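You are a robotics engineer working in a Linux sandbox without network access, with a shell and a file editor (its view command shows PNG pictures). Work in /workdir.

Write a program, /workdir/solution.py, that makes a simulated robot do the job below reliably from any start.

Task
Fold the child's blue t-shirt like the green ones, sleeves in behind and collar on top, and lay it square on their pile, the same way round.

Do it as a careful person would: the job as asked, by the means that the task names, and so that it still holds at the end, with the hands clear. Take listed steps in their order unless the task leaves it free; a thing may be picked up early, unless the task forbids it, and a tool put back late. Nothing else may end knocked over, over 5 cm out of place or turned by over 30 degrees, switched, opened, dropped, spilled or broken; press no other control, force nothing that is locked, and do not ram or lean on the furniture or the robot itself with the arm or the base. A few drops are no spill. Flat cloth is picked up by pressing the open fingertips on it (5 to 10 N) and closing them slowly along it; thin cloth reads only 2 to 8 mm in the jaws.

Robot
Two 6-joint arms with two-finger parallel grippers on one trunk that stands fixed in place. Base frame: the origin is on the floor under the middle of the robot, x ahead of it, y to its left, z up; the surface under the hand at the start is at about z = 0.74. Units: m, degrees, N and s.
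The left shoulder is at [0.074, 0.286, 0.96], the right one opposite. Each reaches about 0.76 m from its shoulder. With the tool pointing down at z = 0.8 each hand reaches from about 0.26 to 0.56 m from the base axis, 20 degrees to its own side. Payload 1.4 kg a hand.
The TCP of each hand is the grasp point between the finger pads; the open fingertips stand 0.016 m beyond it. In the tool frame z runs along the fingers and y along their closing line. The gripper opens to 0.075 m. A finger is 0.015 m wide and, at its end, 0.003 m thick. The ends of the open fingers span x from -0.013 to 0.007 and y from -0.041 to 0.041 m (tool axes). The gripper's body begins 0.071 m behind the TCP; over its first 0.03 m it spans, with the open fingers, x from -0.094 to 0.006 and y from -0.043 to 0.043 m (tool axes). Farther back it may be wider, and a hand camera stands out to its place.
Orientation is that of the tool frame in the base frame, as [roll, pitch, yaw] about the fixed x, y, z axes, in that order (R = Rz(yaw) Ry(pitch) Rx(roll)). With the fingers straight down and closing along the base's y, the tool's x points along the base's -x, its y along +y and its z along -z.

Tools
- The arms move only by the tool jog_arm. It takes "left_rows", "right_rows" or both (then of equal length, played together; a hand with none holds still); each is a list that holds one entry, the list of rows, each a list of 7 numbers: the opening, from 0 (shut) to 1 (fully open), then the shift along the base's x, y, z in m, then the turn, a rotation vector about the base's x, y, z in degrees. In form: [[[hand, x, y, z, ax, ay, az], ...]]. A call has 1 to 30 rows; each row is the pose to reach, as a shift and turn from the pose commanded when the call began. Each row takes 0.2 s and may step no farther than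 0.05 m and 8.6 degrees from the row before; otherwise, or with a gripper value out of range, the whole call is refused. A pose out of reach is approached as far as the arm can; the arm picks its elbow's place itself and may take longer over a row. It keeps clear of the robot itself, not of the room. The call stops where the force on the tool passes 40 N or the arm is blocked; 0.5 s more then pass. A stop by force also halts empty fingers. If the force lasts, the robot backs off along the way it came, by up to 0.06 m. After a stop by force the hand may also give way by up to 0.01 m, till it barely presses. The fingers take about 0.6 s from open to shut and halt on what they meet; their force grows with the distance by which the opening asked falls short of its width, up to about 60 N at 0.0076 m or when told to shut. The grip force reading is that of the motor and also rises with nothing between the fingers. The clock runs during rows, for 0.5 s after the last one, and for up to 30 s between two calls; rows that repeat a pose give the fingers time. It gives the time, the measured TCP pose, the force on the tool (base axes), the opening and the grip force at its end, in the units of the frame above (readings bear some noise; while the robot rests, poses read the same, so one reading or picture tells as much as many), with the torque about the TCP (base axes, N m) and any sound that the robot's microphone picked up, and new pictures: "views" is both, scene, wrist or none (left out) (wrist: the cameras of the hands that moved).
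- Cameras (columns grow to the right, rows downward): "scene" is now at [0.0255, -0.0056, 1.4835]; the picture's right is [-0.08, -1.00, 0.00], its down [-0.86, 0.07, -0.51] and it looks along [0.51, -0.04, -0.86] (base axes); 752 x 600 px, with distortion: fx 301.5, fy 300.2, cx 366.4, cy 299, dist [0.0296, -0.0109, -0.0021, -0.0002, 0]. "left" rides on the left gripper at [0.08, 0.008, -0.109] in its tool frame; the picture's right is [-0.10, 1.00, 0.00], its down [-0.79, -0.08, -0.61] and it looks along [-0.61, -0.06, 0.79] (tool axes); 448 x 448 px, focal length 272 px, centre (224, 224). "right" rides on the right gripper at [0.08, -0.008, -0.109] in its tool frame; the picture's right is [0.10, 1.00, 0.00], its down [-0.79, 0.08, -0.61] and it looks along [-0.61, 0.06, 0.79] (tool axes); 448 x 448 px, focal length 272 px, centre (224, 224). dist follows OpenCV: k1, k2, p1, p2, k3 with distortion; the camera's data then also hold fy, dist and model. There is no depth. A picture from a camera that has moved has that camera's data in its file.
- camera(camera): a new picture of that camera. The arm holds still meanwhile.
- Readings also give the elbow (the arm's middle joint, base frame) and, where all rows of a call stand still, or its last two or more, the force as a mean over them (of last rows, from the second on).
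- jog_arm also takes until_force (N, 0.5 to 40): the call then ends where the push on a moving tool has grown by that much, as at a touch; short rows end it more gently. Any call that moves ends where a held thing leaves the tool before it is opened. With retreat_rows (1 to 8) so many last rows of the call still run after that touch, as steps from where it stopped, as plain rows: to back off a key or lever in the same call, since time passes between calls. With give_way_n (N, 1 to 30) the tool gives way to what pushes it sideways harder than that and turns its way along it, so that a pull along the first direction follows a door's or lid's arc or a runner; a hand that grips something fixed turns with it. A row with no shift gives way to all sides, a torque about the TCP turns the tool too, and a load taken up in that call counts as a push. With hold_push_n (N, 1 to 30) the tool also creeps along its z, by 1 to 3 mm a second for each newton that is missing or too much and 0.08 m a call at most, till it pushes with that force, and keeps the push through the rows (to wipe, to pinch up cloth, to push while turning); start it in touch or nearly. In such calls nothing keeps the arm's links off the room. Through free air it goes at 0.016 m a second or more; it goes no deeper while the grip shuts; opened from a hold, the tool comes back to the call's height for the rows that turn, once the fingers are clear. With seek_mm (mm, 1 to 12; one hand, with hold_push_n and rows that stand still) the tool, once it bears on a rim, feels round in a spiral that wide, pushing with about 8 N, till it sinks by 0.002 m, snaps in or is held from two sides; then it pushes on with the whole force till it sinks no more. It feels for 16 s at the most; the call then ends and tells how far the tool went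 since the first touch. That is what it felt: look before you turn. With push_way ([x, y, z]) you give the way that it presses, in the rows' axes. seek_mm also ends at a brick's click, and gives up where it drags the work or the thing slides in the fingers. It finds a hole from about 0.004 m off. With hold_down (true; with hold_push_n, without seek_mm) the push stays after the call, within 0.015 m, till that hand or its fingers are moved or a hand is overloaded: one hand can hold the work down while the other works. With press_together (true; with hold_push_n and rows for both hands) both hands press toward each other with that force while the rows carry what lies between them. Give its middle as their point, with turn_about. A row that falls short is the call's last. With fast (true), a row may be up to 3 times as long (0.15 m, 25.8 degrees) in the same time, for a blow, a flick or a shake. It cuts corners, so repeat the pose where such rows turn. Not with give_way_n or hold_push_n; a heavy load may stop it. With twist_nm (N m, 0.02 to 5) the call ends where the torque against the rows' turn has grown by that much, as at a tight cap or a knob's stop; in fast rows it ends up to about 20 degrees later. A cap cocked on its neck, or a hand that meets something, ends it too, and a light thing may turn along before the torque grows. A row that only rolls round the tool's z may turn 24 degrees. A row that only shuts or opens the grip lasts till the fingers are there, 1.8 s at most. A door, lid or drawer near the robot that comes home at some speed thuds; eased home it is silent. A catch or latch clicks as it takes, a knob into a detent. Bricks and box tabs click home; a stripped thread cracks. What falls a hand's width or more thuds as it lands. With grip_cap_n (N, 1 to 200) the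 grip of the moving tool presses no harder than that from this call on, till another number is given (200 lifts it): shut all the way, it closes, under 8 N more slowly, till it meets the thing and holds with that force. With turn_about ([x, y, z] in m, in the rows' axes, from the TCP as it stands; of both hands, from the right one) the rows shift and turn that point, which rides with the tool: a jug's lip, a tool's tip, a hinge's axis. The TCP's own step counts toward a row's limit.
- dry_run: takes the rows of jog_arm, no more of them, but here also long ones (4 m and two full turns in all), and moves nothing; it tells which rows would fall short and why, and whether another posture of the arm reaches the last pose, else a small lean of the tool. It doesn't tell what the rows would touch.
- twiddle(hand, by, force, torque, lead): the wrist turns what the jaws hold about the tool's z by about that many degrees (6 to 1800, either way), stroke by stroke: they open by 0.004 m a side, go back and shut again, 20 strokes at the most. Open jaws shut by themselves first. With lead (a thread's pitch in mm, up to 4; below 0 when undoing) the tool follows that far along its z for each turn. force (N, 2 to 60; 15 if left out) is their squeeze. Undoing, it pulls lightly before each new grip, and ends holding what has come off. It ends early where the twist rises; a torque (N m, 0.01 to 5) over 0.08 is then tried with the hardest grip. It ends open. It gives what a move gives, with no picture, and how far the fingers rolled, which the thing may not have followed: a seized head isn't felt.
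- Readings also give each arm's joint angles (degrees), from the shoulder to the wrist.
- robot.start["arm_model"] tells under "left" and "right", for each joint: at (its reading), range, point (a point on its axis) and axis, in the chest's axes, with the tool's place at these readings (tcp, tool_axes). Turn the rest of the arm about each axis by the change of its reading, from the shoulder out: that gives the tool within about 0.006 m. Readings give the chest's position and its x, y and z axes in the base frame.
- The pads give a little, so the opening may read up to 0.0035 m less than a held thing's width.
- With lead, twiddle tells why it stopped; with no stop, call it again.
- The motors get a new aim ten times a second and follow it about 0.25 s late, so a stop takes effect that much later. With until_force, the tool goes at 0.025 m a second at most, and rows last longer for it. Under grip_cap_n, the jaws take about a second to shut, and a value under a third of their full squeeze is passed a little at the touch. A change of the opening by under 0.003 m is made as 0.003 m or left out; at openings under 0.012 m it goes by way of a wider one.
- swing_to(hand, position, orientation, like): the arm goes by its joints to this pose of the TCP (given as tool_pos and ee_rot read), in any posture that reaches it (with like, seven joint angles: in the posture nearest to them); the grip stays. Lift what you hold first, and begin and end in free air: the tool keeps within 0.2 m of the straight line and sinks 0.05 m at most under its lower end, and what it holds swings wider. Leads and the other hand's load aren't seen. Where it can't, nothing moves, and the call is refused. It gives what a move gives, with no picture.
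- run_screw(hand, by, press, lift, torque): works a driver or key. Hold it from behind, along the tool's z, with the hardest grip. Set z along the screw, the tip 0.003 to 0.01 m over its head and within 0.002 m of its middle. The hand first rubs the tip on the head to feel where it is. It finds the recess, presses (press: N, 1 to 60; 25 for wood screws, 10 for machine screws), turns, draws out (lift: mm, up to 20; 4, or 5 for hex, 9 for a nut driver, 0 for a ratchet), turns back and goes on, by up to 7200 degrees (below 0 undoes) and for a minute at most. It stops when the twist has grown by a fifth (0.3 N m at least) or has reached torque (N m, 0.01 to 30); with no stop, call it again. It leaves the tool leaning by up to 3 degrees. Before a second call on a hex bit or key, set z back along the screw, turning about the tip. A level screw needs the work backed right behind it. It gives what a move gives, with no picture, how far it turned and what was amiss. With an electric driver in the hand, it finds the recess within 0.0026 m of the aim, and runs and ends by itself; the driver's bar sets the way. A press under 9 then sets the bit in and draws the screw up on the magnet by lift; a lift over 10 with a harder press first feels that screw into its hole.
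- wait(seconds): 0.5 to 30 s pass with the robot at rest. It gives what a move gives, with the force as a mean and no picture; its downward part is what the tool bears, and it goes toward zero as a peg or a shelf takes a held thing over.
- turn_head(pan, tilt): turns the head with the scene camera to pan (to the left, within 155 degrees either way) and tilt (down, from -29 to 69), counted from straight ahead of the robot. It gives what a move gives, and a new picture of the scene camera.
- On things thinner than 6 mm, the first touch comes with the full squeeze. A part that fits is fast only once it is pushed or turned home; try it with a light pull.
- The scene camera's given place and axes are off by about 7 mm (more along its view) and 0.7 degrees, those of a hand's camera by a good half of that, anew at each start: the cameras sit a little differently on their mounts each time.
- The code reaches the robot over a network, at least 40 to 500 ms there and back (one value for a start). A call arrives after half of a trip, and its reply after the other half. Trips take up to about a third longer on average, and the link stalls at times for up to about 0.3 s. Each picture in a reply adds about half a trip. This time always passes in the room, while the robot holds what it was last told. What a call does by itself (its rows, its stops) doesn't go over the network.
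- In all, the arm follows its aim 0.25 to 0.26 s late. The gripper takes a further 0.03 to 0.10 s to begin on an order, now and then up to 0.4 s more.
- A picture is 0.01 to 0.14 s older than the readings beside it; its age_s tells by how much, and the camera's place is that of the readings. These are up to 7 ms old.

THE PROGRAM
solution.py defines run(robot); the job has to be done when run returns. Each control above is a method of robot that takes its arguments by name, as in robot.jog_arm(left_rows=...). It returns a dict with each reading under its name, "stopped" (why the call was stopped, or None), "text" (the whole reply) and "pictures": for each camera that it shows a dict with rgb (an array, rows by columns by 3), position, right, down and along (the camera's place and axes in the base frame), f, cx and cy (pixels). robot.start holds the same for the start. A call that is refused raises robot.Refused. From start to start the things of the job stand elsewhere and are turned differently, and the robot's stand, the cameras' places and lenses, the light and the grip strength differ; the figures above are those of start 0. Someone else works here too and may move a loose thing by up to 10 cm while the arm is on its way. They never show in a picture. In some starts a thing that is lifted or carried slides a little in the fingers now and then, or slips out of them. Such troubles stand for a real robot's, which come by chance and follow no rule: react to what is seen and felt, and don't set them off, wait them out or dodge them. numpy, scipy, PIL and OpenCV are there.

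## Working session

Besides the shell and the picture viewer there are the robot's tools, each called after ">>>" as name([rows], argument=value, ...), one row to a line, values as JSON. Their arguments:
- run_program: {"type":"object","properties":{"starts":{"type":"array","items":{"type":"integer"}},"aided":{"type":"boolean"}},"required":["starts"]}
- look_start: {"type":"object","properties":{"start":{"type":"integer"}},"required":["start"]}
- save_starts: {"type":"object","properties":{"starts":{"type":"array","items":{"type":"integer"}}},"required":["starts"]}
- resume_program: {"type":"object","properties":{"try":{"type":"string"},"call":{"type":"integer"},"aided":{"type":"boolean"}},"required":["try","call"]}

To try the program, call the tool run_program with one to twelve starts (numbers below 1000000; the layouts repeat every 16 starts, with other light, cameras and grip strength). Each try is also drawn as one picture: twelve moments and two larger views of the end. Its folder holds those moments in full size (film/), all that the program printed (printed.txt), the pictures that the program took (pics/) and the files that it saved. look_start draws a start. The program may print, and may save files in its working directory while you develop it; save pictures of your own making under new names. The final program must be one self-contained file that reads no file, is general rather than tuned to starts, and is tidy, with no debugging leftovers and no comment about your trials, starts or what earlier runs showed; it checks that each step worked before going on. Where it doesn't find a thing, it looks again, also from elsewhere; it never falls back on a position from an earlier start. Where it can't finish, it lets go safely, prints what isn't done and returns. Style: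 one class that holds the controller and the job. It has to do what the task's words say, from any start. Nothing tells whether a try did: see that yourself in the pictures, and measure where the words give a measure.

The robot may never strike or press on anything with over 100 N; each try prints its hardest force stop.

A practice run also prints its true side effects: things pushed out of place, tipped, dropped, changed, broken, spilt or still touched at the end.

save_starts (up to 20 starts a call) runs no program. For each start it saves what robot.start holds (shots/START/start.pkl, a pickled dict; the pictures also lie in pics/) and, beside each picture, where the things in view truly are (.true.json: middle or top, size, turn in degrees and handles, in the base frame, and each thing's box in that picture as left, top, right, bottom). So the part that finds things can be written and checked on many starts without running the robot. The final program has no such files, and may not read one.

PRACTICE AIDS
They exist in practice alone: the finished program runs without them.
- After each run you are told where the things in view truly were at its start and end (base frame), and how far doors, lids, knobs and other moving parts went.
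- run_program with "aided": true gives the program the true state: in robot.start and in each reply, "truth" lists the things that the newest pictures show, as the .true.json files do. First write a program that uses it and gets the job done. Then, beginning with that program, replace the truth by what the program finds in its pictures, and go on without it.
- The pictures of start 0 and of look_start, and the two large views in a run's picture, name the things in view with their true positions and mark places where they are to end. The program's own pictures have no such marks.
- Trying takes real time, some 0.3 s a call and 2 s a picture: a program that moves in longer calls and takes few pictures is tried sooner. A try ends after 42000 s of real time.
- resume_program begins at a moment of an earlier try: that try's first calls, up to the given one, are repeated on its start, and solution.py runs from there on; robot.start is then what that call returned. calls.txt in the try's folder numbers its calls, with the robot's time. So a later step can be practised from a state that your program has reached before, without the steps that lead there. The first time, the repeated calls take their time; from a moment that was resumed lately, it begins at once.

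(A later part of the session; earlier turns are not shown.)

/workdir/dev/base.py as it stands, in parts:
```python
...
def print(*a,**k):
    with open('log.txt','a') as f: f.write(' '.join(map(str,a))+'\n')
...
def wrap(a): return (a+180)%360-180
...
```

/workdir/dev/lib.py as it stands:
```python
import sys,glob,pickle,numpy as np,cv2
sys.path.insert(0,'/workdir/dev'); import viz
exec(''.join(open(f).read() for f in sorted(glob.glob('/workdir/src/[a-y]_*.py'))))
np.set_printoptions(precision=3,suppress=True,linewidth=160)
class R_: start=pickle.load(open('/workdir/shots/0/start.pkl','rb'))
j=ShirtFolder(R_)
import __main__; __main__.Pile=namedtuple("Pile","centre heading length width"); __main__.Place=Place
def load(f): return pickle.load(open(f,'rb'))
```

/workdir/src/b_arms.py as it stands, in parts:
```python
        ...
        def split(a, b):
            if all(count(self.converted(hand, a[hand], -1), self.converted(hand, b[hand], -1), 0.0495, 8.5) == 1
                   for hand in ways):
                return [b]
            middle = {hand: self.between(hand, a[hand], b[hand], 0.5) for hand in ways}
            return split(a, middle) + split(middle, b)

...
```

```bash
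cd /workdir; for s in 118 121 124; do echo == $s; grep -n -E "PUSH_PILE|push_pile|SIGHT_PILE" runs/052_start$s/log.txt | grep -v "dry" | cut -c1-330 | grep -B1 -A3 -E "push_pile" | head -40; done
```

```text
== 118
150:SIGHT_PILE  Place(centre=([ 0.366, -0.018]), heading=10.710)
151:push_pile<g t=349.6 w=2634 |r [0.328 0.11  0.823] e[ 2 -1  1] F[ 6 10  0] w74.7
152:push_pile<g t=370.1 w=2967 |r [ 0.466 -0.287  0.751] e[ 0  4 -1] F[-1  0  0] w74.7
153:push_pile<g t=372.0 w=2985 |r [ 0.464 -0.26   0.838] e[-2  1 -4] F[-3 -1 -2] w74.7
154:PUSH_PILE [Place(centre=([ 0.485, -0.39 ]), heading=-0.0)] Place(centre=([ 0.485, -0.39 ]), heading=2.142)
157:SIGHT_PILE  Place(centre=([ 0.248, -0.379]), heading=-0.518)
168:SIGHT_PILE  Place(centre=([ 0.419, -0.387]), heading=-6.817)
--
577:SIGHT_PILE  Place(centre=([0.374, 0.005]), heading=4.186)
583:push_pile<g t=1277.2 w=10370 |r [0.334 0.137 0.825] e[0 0 3] F[-4 -6  0] w75.0
584:push_pile<g t=1295.2 w=10524 |r [ 0.469 -0.195  0.751] e[ 1  4 -1] F[ 5  3 -2] w75.0
585:push_pile<g t=1297.1 w=10534 |r [ 0.469 -0.17   0.839] e[-1  0 -3] F[-1 -1 -2] w75.0
586:PUSH_PILE [Place(centre=([ 0.679, -0.41 ]), heading=-22.833)] Place(centre=([ 0.49 , -0.301]), heading=-4.592)
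589:SIGHT_PILE  Place(centre=([ 0.371, -0.28 ]), heading=-28.534)
691:push_pile<g t=1351.7 w=10613 |r [ 0.277 -0.382  0.823] e[ 0 -1  1] F[-1 -2  4] w75.0
692:push_pile<g t=1361.6 w=10670 |r [ 0.381 -0.275  0.752] e[-4 -2  0] F[-1  0  1] w75.0
693:push_pile<g t=1363.5 w=10679 |r [ 0.37 -0.3   0.84] e[-1  0 -2] F[-1  0 -3] w75.0
694:PUSH_PILE [Place(centre=([ 0.679, -0.41 ]), heading=-22.833)] Place(centre=([ 0.462, -0.202]), heading=-27.776)
697:SIGHT_PILE  Place(centre=([ 0.438, -0.195]), heading=-28.644)
699:push_pile<g t=1416.2 w=10744 |r [ 0.297 -0.199  0.903] e[0 0 1] F[2 3 1] w75.0
700:push_pile<g t=1418.7 w=10746 |r [ 0.32  -0.09   0.825] e[1 0 3] F[-2 -2  1] w75.0
701:push_pile<g t=1431.9 w=10839 |r [ 0.536 -0.167  0.76 ] e[-3  6  8] F[-11  -2   4] w75.0
702:push_pile<g t=1433.7 w=10850 |r [ 0.524 -0.147  0.838] e[-2 -1 -4] F[-6 -4 -2] w75.0
703:PUSH_PILE [Place(centre=([ 0.679, -0.41 ]), heading=-22.833)] Place(centre=([ 0.559, -0.296]), heading=-64.736)
707:SIGHT_PILE  Place(centre=([ 0.555, -0.286]), heading=-51.289)
708:push_pile<g t=1450.0 w=10867 |r [ 0.444 -0.174  0.825] e[-1  2  3] F[ 0 -1  2] w75.0
709:push_pile<g t=1462.8 w=10948 |r [ 0.568 -0.363  0.759] e[2 5 7] F[-3  1  4] w75.0
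710:push_pile<g t=1464.7 w=10950 |r [ 0.538 -0.353  0.84 ] e[-2  0 -2] F[ 2  0 -2] w75.0
711:PUSH_PILE [Place(centre=([ 0.679, -0.41 ]), heading=-22.833)] Place(centre=([ 0.679, -0.41 ]), heading=-28.524)
714:SIGHT_PILE  Place(centre=([ 0.675, -0.392]), heading=-25.741)
719:SIGHT_PILE  Place(centre=([ 0.675, -0.393]), heading=-26.150)
== 121
136:SIGHT_PILE  Place(centre=([0.372, 0.002]), heading=-2.610)
137:push_pile<g t=285.8 w=1953 |l [ 0.372 -0.131  0.826] e[2 1 4] F[-8 10 -2] w75.0
138:push_pile<g t=305.9 w=2307 |l [0.376 0.287 0.751] e[ 1 -4 -1] F[ 3 -3 -3] w75.0
139:push_pile<g t=307.6 w=2320 |l [0.373 0.26  0.84 ] e[-2 -1 -2] F[ 0 -1 -1] w75.0
140:PUSH_PILE [Place(centre=([0.372, 0.39 ]), heading=-0.0)] Place(centre=([0.372, 0.39 ]), heading=-0.522)
143:SIGHT_PILE  Place(centre=([0.371, 0.396]), heading=2.872)
154:SIGHT_PILE  Place(centre=([0.368, 0.386]), heading=2.844)
--
253:SIGHT_PILE  Place(centre=([0.375, 0.008]), heading=-4.010)
254:push_pile<g t=549.6 w=4632 |r [0.362 0.146 0.826] e[3 1 4] F[5 7 2] w75.0
255:push_pile<g t=570.8 w=5012 |r [ 0.429 -0.275  0.751] e[ 0  4 -1] F[0 0 1] w75.0
256:push_pile<g t=572.6 w=5028 |r [ 0.427 -0.249  0.84 ] e[-1  0 -2] F[ 0  0 -2] w75.0
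257:PUSH_PILE [Place(centre=([ 0.456, -0.378]), heading=2.580)] Place(centre=([ 0.456, -0.378]), heading=1.262)
260:SIGHT_PILE  Place(centre=([ 0.191, -0.358]), heading=0.100)
266:SIGHT_PILE  Place(centre=([ 0.281, -0.366]), heading=-7.786)
300:push_pile<g t=597.5 w=5062 |r [ 0.217 -0.493  0.822] e[2 0 0] F[ 0 -1  0] w75.0
301:push_pile<g t=615.0 w=5367 |r [ 0.39  -0.185  0.753] e[ 1 -1  1] F[-6 -1 13] w74.7
302:push_pile<g t=617.2 w=5395 |r [ 0.374 -0.211  0.838] e[-1  1 -4] F[-1  1 -2] w75.0
303:PUSH_PILE [Place(centre=([ 0.546, -0.386]), heading=-5.306)] Place(centre=([ 0.475, -0.116]), heading=-26.001)
306:SIGHT_PILE  Place(centre=([ 0.519, -0.304]), heading=168.210)
307:push_pile<g t=637.0 w=5427 |r [ 0.43  -0.423  0.823] e[2 0 1] F[-2  1  2] w75.0
308:push_pile<g t=645.4 w=5579 |r [ 0.467 -0.31   0.769] e[22 -5 17] F[ 0 -3  5] w75.0
309:push_pile<g t=647.1 w=5612 |r [ 0.43  -0.326  0.838] e[-1  4 -4] F[ 1  0 -3] w75.0
310:PUSH_PILE [Place(centre=([ 0.546, -0.386]), heading=-5.306)] Place(centre=([ 0.551, -0.25 ]), heading=150.299)
313:SIGHT_PILE  Place(centre=([ 0.563, -0.245]), heading=148.774)
314:PUSH_PILE [Place(centre=([ 0.546, -0.386]), heading=-5.306)] None
--
557:SIGHT_PILE  Place(centre=([ 0.39 , -0.038]), heading=11.374)
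558:push_pile<g t=1278.9 w=9618 |r [0.339 0.091 0.824] e[1 3 2] F[ 0 -1  1] w75.0
559:push_pile<g t=1299.9 w=9876 |r [ 0.528 -0.28   0.754] e[5 5 2] F[0 1 1] w75.0
560:push_pile<g t=1301.7 w=9882 |r [ 0.523 -0.255  0.838] e[-1  1 -4] F[-9 -2 -2] w75.0
561:PUSH_PILE [Place(centre=([ 0.546, -0.386]), heading=-5.306)] Place(centre=([ 0.546, -0.386]), heading=-1.970)
564:SIGHT_PILE  Place(centre=([ 0.385, -0.34 ]), heading=146.119)
733:PUSH_PILE [Place(centre=([ 0.546, -0.386]), heading=-5.306)] None
735:SIGHT_PILE  Place(centre=([ 0.385, -0.34 ]), heading=146.304)
894:push_pile<g t=1410.8 w=10110 |r [ 0.446 -0.215  0.823] e[2 2 1] F[2 1 2] w75.0
895:push_pile<g t=1421.0 w=10193 |r [ 0.406 -0.369  0.749] e[ 4  5 -3] F[-1  0  1] w75.0
896:push_pile<g t=1422.8 w=10205 |r [ 0.423 -0.352  0.838] e[ 0  1 -4] F[ 6  0 -2] w75.0
897:PUSH_PILE [Place(centre=([ 0.546, -0.386]), heading=-5.306)] Place(centre=([ 0.347, -0.459]), heading=136.103)
900:SIGHT_PILE  Place(centre=([ 0.312, -0.427]), heading=134.505)
== 124
348:SIGHT_PILE  Place(centre=([ 0.382, -0.019]), heading=5.733)
349:push_pile<g t=771.1 w=6344 |r [0.34  0.112 0.823] e[-1  0  1] F[-3 -6  2] w74.8
350:push_pile<g t=794.0 w=6753 |r [ 0.512 -0.331  0.754] e[0 4 2] F[ 4  1 -2] w74.8
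351:push_pile<g t=795.9 w=6780 |r [ 0.515 -0.305  0.837] e[-3  1 -5] F[-1  0  0] w74.8
352:PUSH_PILE [Place(centre=([ 0.534, -0.434]), heading=-25.387)] Place(centre=([ 0.52 , -0.438]), heading=-11.387)
355:SIGHT_PILE  Place(centre=([ 0.354, -0.285]), heading=112.372)
365:push_pile<g t=827.6 w=6816 |r [ 0.288 -0.176  0.884] e[-2 -2  0] F[-4 -4  0] w74.8
366:push_pile<g t=829.0 w=6817 |r [ 0.296 -0.14   0.824] e[0 1 2] F[ 0 -1  1] w74.8
367:push_pile<g t=846.2 w=7101 |r [ 0.484 -0.398  0.759] e[0 6 7] F[-5  1  2] w74.8
368:push_pile<g t=848.1 w=7106 |r [ 0.498 -0.378  0.84 ] e[-1  0 -2] F[-3  0 -2] w74.8
369:PUSH_PILE [Place(centre=([ 0.534, -0.434]), heading=-25.387)] Place(centre=([ 0.424, -0.508]), heading=60.673)
372:SIGHT_PILE  Place(centre=([ 0.365, -0.453]), heading=64.746)
373:push_pile<g t=857.7 w=7116 |r [ 0.296 -0.591  0.826] e[1 0 4] F[ 0 -1  1] w74.8
374:push_pile<g t=871.2 w=7311 |r [ 0.329 -0.355  0.752] e[ 1 -5  0] F[ 0 -1  3] w74.8
376:push_pile<g t=873.4 w=7313 |r [ 0.299 -0.365  0.842] e[-3  0  0] F[ 2 -4 -1] w74.8
377:PUSH_PILE [Place(centre=([ 0.534, -0.434]), heading=-25.387)] Place(centre=([ 0.434, -0.296]), heading=29.038)
380:SIGHT_PILE  Place(centre=([ 0.469, -0.32 ]), heading=32.204)
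381:push_pile<g t=883.1 w=7324 |r [ 0.483 -0.472  0.823] e[-3 -4  1] F[-12   6   0] w74.8
382:push_pile<g t=889.9 w=7368 |r [ 0.442 -0.416  0.75 ] e[ 0 -7 -2] F[ 6 -5 -1] w74.8
383:push_pile<g t=891.7 w=7371 |r [ 0.455 -0.439  0.841] e[-1 -3 -1] F[ 5 -3 -1] w74.8
384:PUSH_PILE [Place(centre=([ 0.534, -0.434]), heading=-25.387)] Place(centre=([ 0.459, -0.291]), heading=25.260)
387:SIGHT_PILE  Place(centre=([ 0.473, -0.302]), heading=23.681)
388:push_pile<g t=901.0 w=7379 |r [ 0.414 -0.204  0.886] e[-2 -3  2] F[-5 -2 -1] w74.8
389:push_pile<g t=902.5 w=7381 |r [ 0.435 -0.173  0.825] e[ 0 -2  3] F[-1  0  1] w74.8
390:push_pile<g t=915.0 w=7589 |r [ 0.569 -0.334  0.755] e[0 5 3] F[-11   0   2] w74.8
391:push_pile<g t=916.9 w=7609 |r [ 0.572 -0.311  0.839] e[-1 -2 -3] F[13  1  1] w74.8
392:PUSH_PILE [Place(centre=([ 0.534, -0.434]), heading=-25.387)] Place(centre=([ 0.534, -0.434]), heading=-9.725)
395:SIGHT_PILE  Place(centre=([ 0.482, -0.425]), heading=-16.571)
396:push_pile<g t=928.2 w=7620 |r [ 0.454 -0.562  0.827] e[-1 -5  5] F[-9  8 -1] w74.8
397:push_pile<g t=936.0 w=7688 |r [ 0.512 -0.489  0.755] e[-1 -8  3] F[-4  1  1] w74.8
398:push_pile<g t=937.9 w=7709 |r [ 0.51  -0.514  0.839] e[ 0 -3 -3] F[ 7 -4  0] w74.8
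399:PUSH_PILE [Place(centre=([ 0.534, -0.434]), heading=-25.387)] Place(centre=([ 0.509, -0.381]), heading=-4.734)
402:SIGHT_PILE  Place(centre=([ 0.491, -0.397]), heading=-9.900)
403:push_pile<g t=946.5 w=7718 |r [ 0.455 -0.532  0.826] e[-1 -5  4] F[ 6 -4  2] w74.8
404:push_pile<g t=953.1 w=7762 |r [ 0.478 -0.471  0.753] e[-2 -8  1] F[-2  0  1] w74.8
405:push_pile<g t=954.9 w=7783 |r [ 0.475 -0.495  0.84 ] e[-1 -2 -2] F[ 9 -6  0] w74.8
406:PUSH_PILE [Place(centre=([ 0.534, -0.434]), heading=-25.387)] Place(centre=([ 0.505, -0.366]), heading=-7.540)
409:SIGHT_PILE  Place(centre=([ 0.495, -0.381]), heading=-14.579)
410:push_pile<g t=967.6 w=7796 |r [ 0.495 -0.242  0.826] e[1 0 4] F[2 0 1] w74.8
411:push_pile<g t=976.0 w=7895 |r [ 0.496 -0.354  0.753] e[2 3 1] F[-2  1  1] w74.8
```

```bash
cd /workdir; cat dev/viz.py; for s in 118 121 124; do ls runs/052_start$s | head -150 | tr '\n' ' '; echo; done; sed -n 140,170p runs/052_start118/log.txt | cut -c1-300
```

```text
import numpy as np, cv2, pickle, json
def project(cam,P):
    d=np.asarray(P,float)-cam['position']
    z=d@np.array(cam['along']); x=d@np.array(cam['right'])/z; y=d@np.array(cam['down'])/z
    if 'dist' in cam:
        k1,k2,p1,p2,k3=cam['dist']; r2=np.minimum(x*x+y*y,4); g=1+k1*r2+k2*r2**2+k3*r2**3
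        x,y=x*g+2*p1*x*y+p2*(r2+2*x*x),y*g+p1*(r2+2*y*y)+2*p2*x*y
    return np.stack([cam['cx']+cam['f']*x,cam['cy']+cam.get('fy',cam['f'])*y],-1)
def top(cam,z=0.742,res=0.002,xr=(-0.1,1.0),yr=(-0.9,0.8)):
    X,Y=np.meshgrid(np.arange(xr[1],xr[0],-res),np.arange(yr[1],yr[0],-res),indexing='ij')
    uv=project(cam,np.stack([X,Y,np.full_like(X,z)],-1)).astype(np.float32)
    return cv2.remap(np.ascontiguousarray(cam['rgb']),uv[...,0],uv[...,1],cv2.INTER_CUBIC), (lambda p:(int(round((yr[1]-p[1])/res)),int(round((xr[1]-p[0])/res))))
def load(png):
    c=json.load(open(png[:-4]+'.json')); c['rgb']=cv2.imread(png)[...,::-1]; return c
def sheet(ims,n,path):
    h=max(i.shape[0] for i in ims); w=max(i.shape[1] for i in ims)
    W=np.zeros((h*((len(ims)+n-1)//n),w*n,3),np.uint8)
    for k,i in enumerate(ims): W[k//n*h:k//n*h+i.shape[0],k%n*w:k%n*w+i.shape[1]]=i
    cv2.imwrite(path,W[...,::-1])
COL=[(255,0,0),(255,140,0),(0,200,0),(0,255,255),(255,0,255)]
def keys(c):
    for t in c.get('truth',[]):
        if 'blue' in t['name']: return np.array(t['own_corners']+[t['neck']])
    return []
def show(f,mode='raw',size=400,crop=None,zoom=None):
    c=pickle.load(open(f,'rb')); K=keys(c)
    if mode=='top':
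        if zoom:
            w=float(zoom); b=[t for t in c['truth'] if 'blue' in t['name']][0]; x,y=b['centre'][:2]
            im,px=top(c,z=b['centre'][2],res=w/size,xr=(x-w/2,x+w/2-1e-6),yr=(y-w/2,y+w/2-1e-6)); im=im.copy()
        else: im,px=top(c,res=0.75/size,xr=(0.15,0.9),yr=(-0.35,0.4) if crop is None else crop); im=im.copy()
        for k,col in zip(K,COL): cv2.circle(im,px(k),3,col,-1)
    else:
        im=np.ascontiguousarray(c['rgb']); o=np.zeros(2)
        if 'dist' in c:
            x0,y0,w=crop or (176,40,400); im=im[y0:y0+w,x0:x0+w]; o=np.array([x0,y0])
        k_=size/im.shape[0]; im=cv2.resize(im,None,fx=k_,fy=k_,interpolation=cv2.INTER_CUBIC)
        for k,col in zip(K,COL): cv2.circle(im,tuple(((project(c,k)-o)*k_).astype(int).tolist()),3,col,-1)
        for h,t in c.get('tips',{}).items(): cv2.drawMarker(im,tuple(np.clip((project(c,t)-o)*k_,-1e4,1e4).astype(int).tolist()),(255,255,0),0,8)
    cv2.putText(im,f.split('/')[-2][-7:]+' '+f.split('/')[-1][:-4],(3,12),0,.42,(255,0,0),1)
    return im
if __name__=='__main__':
    import sys,glob
    n=int(sys.argv[1]); size=int(sys.argv[2]); ims=[]
    for a in sys.argv[3:]:
        mode='raw'
        if a.startswith('top:'): mode='top'; a=a[4:]
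        for f in sorted(glob.glob(a)): ims.append(show(f,mode,size))
    sheet(ims,n,'/workdir/tmp/r.png')
calls.txt film.png log.txt p001_scene_look_around.pkl p022_scene_sight_pile.pkl p023_scene_prepare.pkl p033_scene_turn_over.pkl p037_scene_turn_over.pkl p054_scene_sight_pile.pkl p055_scene_stack.pkl p057_scene_stack.pkl p058_scene_look_around.pkl p059_scene_sight_pile.pkl p079_scene_turn_over.pkl p086_scene_turn_over.pkl p093_scene_turn_over.pkl p100_scene_turn_over.pkl p104_scene_turn_over.pkl p108_scene_turn_over.pkl p132_scene_turn_over.pkl p139_scene_turn_over.pkl p143_scene_turn_over.pkl p156_scene_turn_over.pkl p173_scene_sight_pile.pkl p174_scene_stack.pkl p176_scene_stack.pkl p177_scene_sight_pile.pkl p181_scene_sight_pile.pkl p183_scene_sight_pile.pkl p185_scene_sight_pile.pkl p186_scene_sight_pile.pkl p187_scene_end.pkl printed.txt solution.py state.pkl 
calls.txt film.png log.txt p001_scene_look_around.pkl p022_scene_sight_pile.pkl p023_scene_prepare.pkl p024_scene_sight_pile.pkl p025_scene_spread.pkl p027_scene_sight_pile.pkl p028_scene_spread.pkl p030_scene_turn_over.pkl p031_scene_sight_pile.pkl p032_scene_spread.pkl p034_scene_turn_over.pkl p035_scene_sight_pile.pkl p036_scene_spread.pkl p038_scene_fold_sides.pkl p040_scene_fold_sides.pkl p042_scene_fold_sides.pkl p044_scene_fold_sides.pkl p046_scene_fold_collar.pkl p047_scene_attempt.pkl p048_scene_stack.pkl p049_scene_sight_pile.pkl p051_scene_sight_pile.pkl p052_scene_stack.pkl p054_scene_stack.pkl p055_scene_look_around.pkl p056_scene_sight_pile.pkl p058_scene_sight_pile.pkl p059_scene_spread.pkl p061_scene_sight_pile.pkl p062_scene_spread.pkl p064_scene_sight_pile.pkl p065_scene_spread.pkl p067_scene_turn_over.pkl p068_scene_sight_pile.pkl p069_scene_spread.pkl p071_scene_turn_over.pkl p072_scene_sight_pile.pkl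 p073_scene_spread.pkl p075_scene_fold_sides.pkl p077_scene_fold_sides.pkl p079_scene_fold_sides.pkl p081_scene_fold_sides.pkl p083_scene_fold_collar.pkl p084_scene_attempt.pkl p085_scene_stack.pkl p086_scene_sight_pile.pkl p088_scene_sight_pile.pkl p089_scene_stack.pkl p091_scene_stack.pkl p092_scene_sight_pile.pkl p094_scene_sight_pile.pkl p095_scene_sight_pile.pkl p097_scene_sight_pile.pkl p099_scene_sight_pile.pkl p100_scene_sight_pile.pkl p101_scene_sight_pile.pkl p102_scene_sight_pile.pkl p103_scene_sight_pile.pkl p104_scene_look_around.pkl p105_scene_sight_pile.pkl p106_scene_sight_pile.pkl p107_scene_sight_pile.pkl p108_scene_sight_pile.pkl p109_scene_sight_pile.pkl p110_scene_sight_pile.pkl p111_scene_sight_pile.pkl p112_scene_sight_pile.pkl p113_scene_sight_pile.pkl p114_scene_spread.pkl p116_scene_sight_pile.pkl p118_scene_sight_pile.pkl p120_scene_sight_pile.pkl p121_scene_spread.pkl p123_scene_sight_pile.pkl p124_scene_spread.pkl p126_scene_sight_pile.pkl p127_scene_spread.pkl p129_scene_sight_pile.pkl p130_scene_spread.pkl p132_scene_sight_pile.pkl p133_scene_spread.pkl p135_scene_turn_over.pkl p136_scene_sight_pile.pkl p137_scene_spread.pkl p139_scene_turn_over.pkl p140_scene_sight_pile.pkl p141_scene_spread.pkl p143_scene_sight_pile.pkl p144_scene_spread.pkl p146_scene_turn_over.pkl p147_scene_sight_pile.pkl p148_scene_spread.pkl p150_scene_turn_over.pkl p151_scene_sight_pile.pkl p152_scene_spread.pkl p154_scene_fold_sides.pkl p156_scene_fold_sides.pkl p158_scene_fold_sides.pkl p160_scene_fold_sides.pkl p162_scene_fold_collar.pkl p163_scene_attempt.pkl p164_scene_stack.pkl p165_scene_sight_pile.pkl p167_scene_sight_pile.pkl p168_scene_stack.pkl p170_scene_stack.pkl p171_scene_sight_pile.pkl p173_scene_sight_pile.pkl p174_scene_sight_pile.pkl p176_scene_sight_pile.pkl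 p177_scene_sight_pile.pkl p178_scene_sight_pile.pkl p179_scene_sight_pile.pkl p180_scene_sight_pile.pkl p181_scene_sight_pile.pkl p182_scene_sight_pile.pkl p183_scene_sight_pile.pkl p184_scene_sight_pile.pkl p185_scene_sight_pile.pkl p186_scene_sight_pile.pkl p187_scene_sight_pile.pkl p188_scene_sight_pile.pkl p189_scene_sight_pile.pkl p190_scene_sight_pile.pkl p191_scene_sight_pile.pkl p192_scene_sight_pile.pkl p193_scene_sight_pile.pkl p194_scene_sight_pile.pkl p195_scene_sight_pile.pkl p196_scene_sight_pile.pkl p197_scene_sight_pile.pkl p198_scene_sight_pile.pkl p199_scene_sight_pile.pkl p200_scene_sight_pile.pkl p201_scene_sight_pile.pkl p202_scene_sight_pile.pkl p203_scene_sight_pile.pkl p204_scene_sight_pile.pkl p205_scene_end.pkl printed.txt solution.py state.pkl 
calls.txt film.png log.txt p001_scene_look_around.pkl p022_scene_sight_pile.pkl p023_scene_prepare.pkl p030_scene_turn_over.pkl p040_scene_turn_over.pkl p044_scene_turn_over.pkl p048_scene_turn_over.pkl p052_scene_turn_over.pkl p062_scene_turn_over.pkl p066_scene_turn_over.pkl p070_scene_turn_over.pkl p095_scene_turn_over.pkl p112_scene_sight_pile.pkl p113_scene_stack.pkl p115_scene_stack.pkl p116_scene_sight_pile.pkl printed.txt solution.py state.pkl 
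draw_on<g t=333.5 w=2566 |l [0.268 0.039 0.799] e[ 4 -5  5] F[ 4 -2  2] w6.8 |r [ 0.298 -0.103  0.798] e[5 3 4] F[1 0 3] w6.2
let_go<draw_on t=340.0 w=2623 |l [0.201 0.55  0.98 ] e[1 0 0] F[-2 -5 -4] w33.8 |r [ 0.202 -0.55   0.98 ] e[2 0 0] F[ 2 -4  2] w33.3
DRAW_ON  True
   pic57 truth [[0.421, -0.01, 0.796], [0.402, -0.06, 0.795], [0.392, 0.006, 0.79], [0.337, -0.001, 0.79], [0.457, 0.001, 0.783]] 0.29 0.816 []
STACK  True
MISPLACEMENT  0.6351868230421932
FLAW  1.069678274320071
ATTEMPT  None
   pic58 truth [[0.421, -0.01, 0.796], [0.402, -0.06, 0.795], [0.392, 0.006, 0.79], [0.337, -0.001, 0.79], [0.457, 0.001, 0.783]] 0.29 0.816 []
   pic59 truth [[0.421, -0.01, 0.796], [0.402, -0.06, 0.795], [0.392, 0.006, 0.79], [0.337, -0.001, 0.79], [0.457, 0.001, 0.783]] 0.29 0.816 []
SIGHT_PILE  Place(centre=([ 0.366, -0.018]), heading=10.710)
push_pile<g t=349.6 w=2634 |r [0.328 0.11  0.823] e[ 2 -1  1] F[ 6 10  0] w74.7
push_pile<g t=370.1 w=2967 |r [ 0.466 -0.287  0.751] e[ 0  4 -1] F[-1  0  0] w74.7
push_pile<g t=372.0 w=2985 |r [ 0.464 -0.26   0.838] e[-2  1 -4] F[-3 -1 -2] w74.7
PUSH_PILE [Place(centre=([ 0.485, -0.39 ]), heading=-0.0)] Place(centre=([ 0.485, -0.39 ]), heading=2.142)
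rest<sight_pile t=377.0 w=2989 |r [ 0.2  -0.55  0.98] e[0 0 0] F[-3  5 -3] w74.7
   pic61 truth [[0.473, -0.403, 0.795], [0.439, -0.445, 0.795], [0.451, -0.378, 0.79], [0.396, -0.368, 0.79], [0.512, -0.405, 0.783]] 0.29 0.816 [([0.414, -0.395], -9.0), ([0.412, -0.397], -10.0)]
SIGHT_PILE  Place(centre=([ 0.248, -0.379]), heading=-0.518)
   pic62 truth [[0.473, -0.403, 0.795], [0.439, -0.445, 0.795], [0.451, -0.378, 0.79], [0.396, -0.368, 0.79], [0.512, -0.405, 0.783]] 0.29 0.816 [([0.414, -0.395], -9.0), ([0.412, -0.397], -10.0)]
pinch<drag_in t=381.3 w=3000 |r [ 0.346 -0.31   0.804] e[1 0 2] F[5 1 0] w44.9
pinch<drag_in t=384.4 w=3092 |r [ 0.345 -0.314  0.788] e[ 9 -3  9] F[0 0 7] w7.7
drag_in<g t=387.6 w=3168 |r [ 0.428 -0.002  1.097] e[ 0 -2 -3] F[7 7 6] w4.6
put_down<drag_in t=388.8 w=3187 |l [0.201 0.55  0.989] e[ 1  0 -1] F[ 0 -1 -1] w37.8
put_down<drag_in t=392.1 w=3247 |r [ 0.528 -0.177  0.772] e[0 3 2] F[-9 -3  0] w4.4
let_go<put_down t=396.8 w=3276 |r [ 0.199 -0.55   0.979] e[-1  0 -1] F[0 2 1] w37.4
DRAG_IN  None
TURN_OVER  None
   pic64 truth [[0.433, -0.02, 0.751], [0.431, -0.007, 0.742], [0.46, 0.063, 0.745], [0.511, -0.066, 0.774], [0.53, -0.044, 0.749]] 0.27 0.793 [([0.414, -0.395], -9.0), ([0.412, -0.397], -10.0)]
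SIGHT_PILE  Place(centre=([ 0.419, -0.387]), heading=-6.817)
   pic65 truth [[0.433, -0.02, 0.751], [0.431, -0.007, 0.742], [0.46, 0.063, 0.745], [0.511, -0.066, 0.774], [0.53, -0.044, 0.749]] 0.27 0.793 [([0.414, -0.395], -9.0), ([0.412, -0.397], -10.0)]
   plan [0.444 0.069] [ 0.617 -0.164] True [2, 3] [0.017, 0.144]
```

```bash
cd /workdir; cat > dev/pushes.py <<'E'
"""true motion of the loaded pile per push, from the blue truth"""
import sys,glob,re,ast; exec(open('/workdir/dev/lib.py').read())
def rigid(A,B):
    a,b=A[:,:2]@[1,1j],B[:,:2]@[1,1j]; r=((b-b.mean())*(a-a.mean()).conj()).sum(); r/=abs(r); return r,b.mean()-r*a.mean(),np.abs(b-b.mean()-r*(a-a.mean())).max()
def place(l):
    m=re.findall(r'centre=\(\[\s*(\S+?)\s*,\s*(\S+?)\s*\]\), heading=(\S+?)\)',l); return [(np.array([float(a),float(b)]),float(c)) for a,b,c in m]
for run in sys.argv[1:]:
  for d in sorted(glob.glob(f'/workdir/runs/{run}_*')):
    L=open(d+'/log.txt').read().split('\n'); K=None; pend=None; tips=[]; G=None
    for l in L:
        if m:=re.match(r'\s+pic(\d+) truth (\[\[.*?\]\]) \S+ \S+ (.*)',l):
            K1=np.array(ast.literal_eval(m[2])); G1=ast.literal_eval(m[3])
            if pend is not None and 'K' not in pend: pend['K']=(K,K1,G,G1,m[1])
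            K,G=K1,G1
        elif l.startswith('push_pile<'):
            m=re.search(r'\|(\w) \[(.*?)\].*F\[(.*?)\]',l); tips.append((m[1],np.array(m[2].split(),float),'STOP' in l))
        elif l.startswith('PUSH_PILE'):
            P=place(l)
            if len(P)==2: pend=dict(exp=P[1],tips=tips[-3:],start=seen)
            tips=[]
        elif l.startswith('SIGHT_PILE'):
            seen=place(l)[0]
            if pend and 'K' in pend:
                K0,K1,G0,G1,n=pend['K']; r,t,res=rigid(K0,K1); s,h=pend['start']; tw=np.degrees(np.angle(r))
                if G1: e=complex(*G1[0][0]); h1=G1[0][1]; s0=(e-t)/r; h0=h1-tw
                elif G0: s0=complex(*G0[0][0]); h0=G0[0][1]; e=r*s0+t; h1=h0+tw
                else: s0=complex(*s); h0=h; e=r*s0+t; h1=h+tw
                print(d[-12:],n,'T' if G0 or G1 else '?','start err',np.round([(s[0]-s0.real)*1e3,(s[1]-s0.imag)*1e3,wrap(h-h0)]).astype(int),'| plan',np.round([*(pend['exp'][0]-s)*1e3,wrap(pend['exp'][1]-h)]).astype(int),'true',np.round([(e-s0).real*1e3,(e-s0).imag*1e3,tw]).astype(int),'| seen err',np.round([(seen[0][0]-e.real)*1e3,(seen[0][1]-e.imag)*1e3,wrap(seen[1]-h1)]).astype(int),'res',round(res*1e3),pend['tips'][1][0],'STOP'*any(t[2] for t in pend['tips']))
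                pend=None
E
python dev/pushes.py 042 046 052
```

```text
/042_start80 61 T start err [10 -6  4] | plan [ 105 -518    5] true [ 127 -511   13] | seen err [ 12 -14  -1] res 1 r 
/042_start82 59 T start err [11 -1  0] | plan [ 103 -492   -1] true [ 107 -486    4] | seen err [ 13 -17  -1] res 1 r 
/042_start83 59 T start err [2 1 4] | plan [ 162 -310  -14] true [ 133 -296   -6] | seen err [ 4 -9  0] res 1 r 
/042_start83 61 T start err [ 4 -9  0] | plan [27 -2 -6] true [0 0 0] | seen err [ 4 -9  1] res 0 r STOP
/042_start83 63 T start err [ 4 -9  1] | plan [27 -1 -6] true [0 0 0] | seen err [ 5 -9  0] res 0 r STOP
/042_start83 65 T start err [ 5 -9  0] | plan [26 -1 -6] true [0 0 0] | seen err [ 4 -9  0] res 0 r STOP
/042_start83 67 T start err [ 4 -9  0] | plan [27 -1 -6] true [0 0 0] | seen err [  5 -10   0] res 0 r STOP
/042_start83 69 T start err [  5 -10   0] | plan [26 -1 -6] true [0 0 0] | seen err [  4 -10   0] res 0 r STOP
/042_start83 71 T start err [  4 -10   0] | plan [27  0 -6] true [0 0 0] | seen err [ 4 -9  1] res 0 r STOP
/042_start83 73 T start err [ 4 -9  1] | plan [27 -1 -6] true [0 0 0] | seen err [  4 -10   0] res 0 r STOP
/042_start83 76 T start err [ 4 -9  1] | plan [27  0 -6] true [0 0 0] | seen err [  4 -10   0] res 0 r STOP
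/042_start83 78 T start err [  4 -10   0] | plan [27  0 -6] true [0 0 0] | seen err [ 5 -9  0] res 0 r STOP
/042_start83 80 T start err [ 5 -9  0] | plan [26 -1 -6] true [0 0 0] | seen err [  4 -10   1] res 0 r STOP
/042_start83 82 T start err [  4 -10   1] | plan [27  0 -6] true [0 0 0] | seen err [  4 -10   0] res 0 r STOP
/042_start83 84 T start err [  4 -10   0] | plan [27  0 -6] true [0 0 0] | seen err [  4 -10   0] res 0 r STOP
/042_start83 86 T start err [  4 -10   0] | plan [27  0 -6] true [0 0 0] | seen err [  4 -10   0] res 0 r STOP
/042_start83 88 T start err [  4 -10   0] | plan [27  0 -6] true [0 0 0] | seen err [  4 -10   0] res 0 r STOP
/042_start83 90 T start err [  4 -10   0] | plan [27  0 -6] true [0 0 0] | seen err [  4 -10   0] res 0 r STOP
/042_start84 62 ? start err [0 0 0] | plan [ 111 -263  -16] true [ 106 -260  -13] | seen err [ 4 -5 -1] res 1 r 
/042_start86 57 T start err [5 3 1] | plan [ 134 -390  -18] true [ 119 -382  -16] | seen err [ 9 -8  2] res 1 r 
/042_start88 57 T start err [10 -2  2] | plan [ 111 -479  -14] true [ 110 -475  -10] | seen err [ 13 -17   0] res 1 r 
/042_start89 104 T start err [19  6  0] | plan [  64 -358   -8] true [  76 -350   -6] | seen err [ 17 -13   0] res 1 r 
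/042_start93 134 ? start err [0 0 0] | plan [ 142 -283   34] true [ 117 -279   32] | seen err [10 -8  6] res 1 r 
/042_start93 136 ? start err [0 0 0] | plan [31 11 -2] true [34 20  1] | seen err [ 0 -2  0] res 0 r 
/042_start94 79 T start err [  4 -23   1] | plan [  44 -470    8] true [  67 -473   15] | seen err [  0 -27  -3] res 1 r 
/042_start95 57 T start err [14 -4  1] | plan [ 118 -485    7] true [ 125 -480   12] | seen err [ 14 -21   0] res 1 r 
052_start118 61 T start err [4 3 1] | plan [ 119 -372   -9] true [  52 -374  -19] | seen err [-166   16    8] res 1 r 
052_start118 179 T start err [ 3 -3  2] | plan [ 116 -306   -9] true [  -5 -287  -35] | seen err [ 5 -1  4] res 1 r 
052_start118 181 T start err [ 5 -1  4] | plan [91 78  1] true [71 83  7] | seen err [ 1  1 -2] res 1 r 
052_start118 183 ? start err [0 0 0] | plan [ 121 -101  -36] true [ 114 -104  -26] | seen err [ 3 13  3] res 1 r 
052_start118 185 ? start err [0 0 0] | plan [ 124 -124   23] true [ 127 -108   24] | seen err [-7  2  2] res 1 r 
052_start121 58 T start err [ 2 -1 -1] | plan [  0 388   2] true [ -6 383   5] | seen err [ 7 10  0] res 0 l 
052_start121 94 T start err [ 3 -2  1] | plan [  81 -386    5] true [   5 -384  -15] | seen err [-186   16   20] res 1 r 
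052_start121 97 T start err [-101    9   12] | plan [194 250 -18] true [125  69 -86] | seen err [ 12   2 -86] res 1 r 
052_start121 99 T start err [ 12   2 -86] | plan [ 32  54 -18] true [ 55  80 -19] | seen err [  1 -19 -86] res 1 r 
052_start121 173 T start err [  4 -12   5] | plan [ 156 -348  -13] true [  17 -305  -46] | seen err [ -18   -9 -175] res 3 r 
052_start121 176 T start err [ -18  -10 -174] | plan [ -38 -119  -10] true [-69 -90 -10] | seen err [ -22   -7 -175] res 1 r 
052_start123 62 T start err [-1 -5  3] | plan [   0 -332  -19] true [  45 -331  -14] | seen err [ -2 -12  -4] res 1 r 
052_start123 143 T start err [ 2  3 -2] | plan [  41 -428  -10] true [  55 -426  -10] | seen err [-1 -9 -4] res 1 r 
052_start124 118 T start err [1 4 1] | plan [ 138 -419  -17] true [ -30 -275  -71] | seen err [  3  13 178] res 1 r 
052_start124 120 T start err [  6  13 178] | plan [  70 -223  -52] true [  -4 -156  -52] | seen err [  21    1 -177] res 1 r 
052_start124 122 T start err [  21    4 -179] | plan [ 69 157 -36] true [101 131 -30] | seen err [ 24   6 178] res 1 r 
052_start124 124 T start err [ 24   6 178] | plan [-10  29  -7] true [ 1 26 -9] | seen err [ 27  -2 179] res 1 r 
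052_start124 126 T start err [ 31  -3 178] | plan [  61 -132  -33] true [  27 -115  -42] | seen err [ 13 -11 179] res 1 r 
052_start124 128 T start err [  13   -9 -179] | plan [27 44 12] true [ 8 27 11] | seen err [ 14  -8 177] res 1 r 
052_start124 130 T start err [ 14  -7 177] | plan [14 31  2] true [ 5 16 -6] | seen err [ 13  -7 178] res 1 r 
052_start124 132 T start err [ 13  -7 179] | plan [ 10 -81   0] true [-12 -78  -2] | seen err [ 12  -9 177] res 1 r 
052_start124 135 T start err [ 12  -8 177] | plan [35 57 15] true [13 44 13] | seen err [ 14  -7 176] res 0 r 
052_start124 137 T start err [ 16  -8 175] | plan [  2 -51 -12] true [ -8 -44 -17] | seen err [ 10  -8 178] res 1 r 
052_start124 139 T start err [ 11  -8 178] | plan [ -8 -30  -7] true [ -9 -23  -9] | seen err [  9  -7 179] res 1 r 
052_start124 141 T start err [ 11  -7 179] | plan [62 48 -5] true [ 44  49 -11] | seen err [   9   -5 -179] res 1 r 
052_start125 148 ? start err [0 0 0] | plan [ 161 -203   24] true [  81 -249   22] | seen err [ 6 -1 -1] res 0 r 
052_start125 150 ? start err [0 0 0] | plan [-23  81  20] true [-34  60  24] | seen err [ 7 -5 -2] res 1 r 
052_start125 152 ? start err [0 0 0] | plan [17 20  9] true [19 29  7] | seen err [ 0 -2  0] res 1 r 
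052_start125 154 ? start err [0 0 0] | plan [ 82 -35 -19] true [ 59 -63 -21] | seen err [-4  6  5] res 0 r 
052_start125 156 ? start err [0 0 0] | plan [ 33 -18   2] true [ 28 -23   3] | seen err [0 1 0] res 0 r 
052_start125 158 ? start err [0 0 0] | plan [-18  35 -10] true [-14  23  -8] | seen err [ 0 -3  1] res 1 r 
052_start125 160 ? start err [0 0 0] | plan [-14  35  -9] true [-10  17  -6] | seen err [ 0 -1 -1] res 1 r 
052_start126 85 T start err [ 1 -4  0] | plan [   0 -361    1] true [   8 -360    0] | seen err [ -7 -15  -3] res 1 r 
052_start126 133 T start err [ 2 -5  1] | plan [  38 -461    4] true [  76 -455    5] | seen err [ -5 -13  -1] res 1 r 
052_start126 135 T start err [ -6 -13  -2] | plan [-27  -5   7] true [-25  -3   2] | seen err [ -2 -13  -2] res 1 r 
052_start127 80 T start err [ 6 -6  3] | plan [   0 -363   -1] true [  21 -361    3] | seen err [  3 -12  -1] res 1 r 
052_start127 183 T start err [12 -4 -3] | plan [ 103 -484   21] true [  44 -494    5] | seen err [ 4 -9  2] res 1 r 
052_start127 185 T start err [ 4 -9  2] | plan [  6 -25   6] true [ 11 -24   7] | seen err [ 6 -9  1] res 0 r 
052_start127 187 T start err [ 7 -9  1] | plan [45  5 10] true [58 11  3] | seen err [  7 -10   0] res 1 r 
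052_start127 189 T start err [ 7 -9  0] | plan [  5  45 -11] true [-1 44 -9] | seen err [  4 -15   2] res 0 r 
052_start129 68 T start err [14 -5  1] | plan [  13 -304  -27] true [  59 -313  -22] | seen err [18 16  7] res 1 r 
052_start129 70 T start err [18 16  6] | plan [ 31 -60   9] true [ 34 -51  11] | seen err [20 19  5] res 1 r 
052_start131 165 T start err [-1 -2  2] | plan [ 145 -292  -11] true [  68 -288  -13] | seen err [-3 -8 -1] res 1 r 
052_start131 167 T start err [ 0 -4 -1] | plan [25 83 19] true [12 71 22] | seen err [-2 -9 -2] res 1 r 
052_start131 169 T start err [-2 -7 -2] | plan [ 46 -98 -25] true [  9 -91 -30] | seen err [-7 -7  1] res 1 r 
052_start131 171 T start err [-7 -7  1] | plan [ 59  85 -11] true [30 88 -9] | seen err [-5  0  1] res 0 r 
052_start131 173 ? start err [0 0 0] | plan [ 3 31  8] true [ 7 33 11] | seen err [ 0 -4  0] res 1 r 
052_start131 175 T start err [-5 -3  1] | plan [ 26 -97   4] true [ -4 -90   2] | seen err [-6 -6  1] res 2 r 
052_start131 177 T start err [-6 -6  1] | plan [12 40 10] true [ 5 33 12] | seen err [-5 -8  0] res 1 r 
052_start131 179 T start err [-4 -7  1] | plan [ 20 -38   3] true [  9 -40   1] | seen err [-4 -8  1] res 1 r 
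052_start145 176 T start err [13  3  0] | plan [-204 -156  -56] true [-178  -88  -59] | seen err [-22   9   2] res 1 r 
052_start145 179 T start err [-22   9   1] | plan [-110 -186  -24] true [-118 -200  -29] | seen err [16 -7  1] res 1 r 
052_start145 182 T start err [16 -8  1] | plan [-30  30  -1] true [-19  19   0] | seen err [17 -7  2] res 1 r 
052_start149 179 T start err [3 8 0] | plan [  31 -185   45] true [   1 -188   43] | seen err [-112  -31  -13] res 5 l STOP
```

```bash
cd /workdir; grep -n "STOP" runs/052_start*/log.txt | cut -c1-260; n=$(grep -n "STOP" runs/052_start149/log.txt | head -1 | cut -d: -f1); sed -n "$((n-12)),$((n+25))p" runs/052_start149/log.txt | grep -v "  dry" | cut -c1-300; cat runs/052_start149/printed.txt | tail -20 | cut -c1-400
```

```text
runs/052_start133/log.txt:94:pinch<hang t=205.9 w=489 STOP=stopped in row 3 (right hand): the force on the tool passed its limit at 40 N (the readings are from after the stop); the commanded pose is now the measured one |l [0.422 0.475 0.75 ] e[ 9  6 16] F[0 0
runs/052_start149/log.txt:569:push_pile<g t=1252.6 w=10413 STOP=stopped in row 15 (left hand): the force on the tool passed its limit at 82 N (the readings are from after the stop); the commanded pose is now the measured one |l [0.29  0.177 0.748] e[-2 16 -4] 
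pinch<draw_on t=1214.7 w=10098 |l [0.554 0.28  0.759] e[ 0  1 -1] F[11  1 -2] w52.9 |r [0.494 0.131 0.764] e[1 0 4] F[-10 -10   2] w52.9
pinch<draw_on t=1217.9 w=10142 |l [0.553 0.276 0.746] e[11 -3 13] F[2 1 3] w6.6 |r [0.499 0.133 0.754] e[16 12 23] F[0 0 3] w8.9
draw_on<g t=1222.6 w=10224 |l [0.309 0.375 0.794] e[ 1 -2  0] F[-1  0  2] w6.5 |r [0.245 0.231 0.802] e[3 4 8] F[1 0 2] w8.4
let_go<draw_on t=1228.3 w=10262 |l [0.2   0.551 0.977] e[ 0  1 -3] F[4 5 2] w33.4 |r [ 0.199 -0.549  0.979] e[-1  1 -1] F[-2  5 -4] w33.4
DRAW_ON  True
   pic176 truth [[0.427, 0.247, 0.795], [0.395, 0.213, 0.796], [0.345, 0.272, 0.789], [0.383, 0.372, 0.768], [0.424, 0.231, 0.8]] 0.27 0.82 [([0.356, 0.271], -23.0), ([0.356, 0.276], -26.0)]
STACK  True
MISPLACEMENT  1.0004680352451747
FLAW  0.7565109161164818
   pic177 truth [[0.427, 0.247, 0.795], [0.395, 0.213, 0.796], [0.345, 0.272, 0.789], [0.383, 0.372, 0.768], [0.424, 0.231, 0.8]] 0.27 0.82 [([0.356, 0.271], -23.0), ([0.356, 0.276], -26.0)]
SIGHT_PILE  Place(centre=([0.359, 0.279]), heading=-22.939)
push_pile<g t=1238.0 w=10275 |l [0.351 0.429 0.821] e[-1  1 -1] F[2 1 0] w74.8
push_pile<g t=1252.6 w=10413 STOP=stopped in row 15 (left hand): the force on the tool passed its limit at 82 N (the readings are from after the stop); the commanded pose is now the measured one |l [0.29  0.177 0.748] e[-2 16 -4] F[ 0  1 -2] w74.8
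     > stops so far: 1, the hardest at 82 N
push_pile<g t=1254.5 w=10415 |l [0.277 0.204 0.837] e[-2  0 -1] F[ 0 -1 -5] w74.8
     > stops so far: 1, the hardest at 82 N
PUSH_PILE [Place(centre=([ 0.668, -0.051]), heading=73.407)] Place(centre=([0.39 , 0.094]), heading=22.368)
rest<sight_pile t=1257.4 w=10417 |l [0.201 0.548 0.979] e[ 1 -2 -1] F[-1 -2 -2] w74.8
     > stops so far: 1, the hardest at 82 N
   pic179 truth [[0.424, 0.115, 0.795], [0.424, 0.069, 0.796], [0.347, 0.078, 0.789], [0.31, 0.172, 0.766], [0.433, 0.102, 0.8]] 0.27 0.82 []
SIGHT_PILE  Place(centre=([0.245, 0.052]), heading=7.584)
PUSH_PILE [Place(centre=([ 0.668, -0.051]), heading=73.407)] None
   pic180 truth [[0.424, 0.115, 0.795], [0.424, 0.069, 0.796], [0.347, 0.078, 0.789], [0.31, 0.172, 0.766], [0.433, 0.102, 0.8]] 0.27 0.82 []
SIGHT_PILE  Place(centre=([0.245, 0.052]), heading=7.671)
```

```bash
cd /workdir; grep -E "^(TABLE|CAL)" runs/052_start149/log.txt | cut -c1-300; ls runs/052_start149 | tail -22 | tr '\n' ' '; python dev/viz.py 3 600 'runs/052_start149/p177*' 'runs/052_start149/p179*' 'runs/052_start121/p094*' 'runs/052_start121/p097*' 'runs/052_start121/p173*' 'runs/052_start121/p092*'
```

```text
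CAL [  7.969  -3.415 -14.231  -8.152  -7.995   0.989] {'left': ([ 0.435,  0.39 , -0.526,  1.241, -0.04 ,  2.297]), 'right': ([ 0.096, -0.11 ,  0.222, -0.237,  0.539, -1.391])}
TABLE (45.0, 0.243) [0.314 0.27 ] -21.060000000000002
p156_scene_turn_over.pkl p179_scene_sight_pile.pkl p180_scene_sight_pile.pkl p181_scene_sight_pile.pkl p182_scene_sight_pile.pkl p183_scene_sight_pile.pkl p184_scene_sight_pile.pkl p185_scene_sight_pile.pkl p186_scene_sight_pile.pkl p187_scene_sight_pile.pkl p188_scene_sight_pile.pkl p189_scene_sight_pile.pkl p190_scene_sight_pile.pkl p191_scene_sight_pile.pkl p192_scene_sight_pile.pkl p193_scene_sight_pile.pkl p194_scene_sight_pile.pkl p195_scene_sight_pile.pkl p196_scene_end.pkl printed.txt solution.py state.pkl 
```

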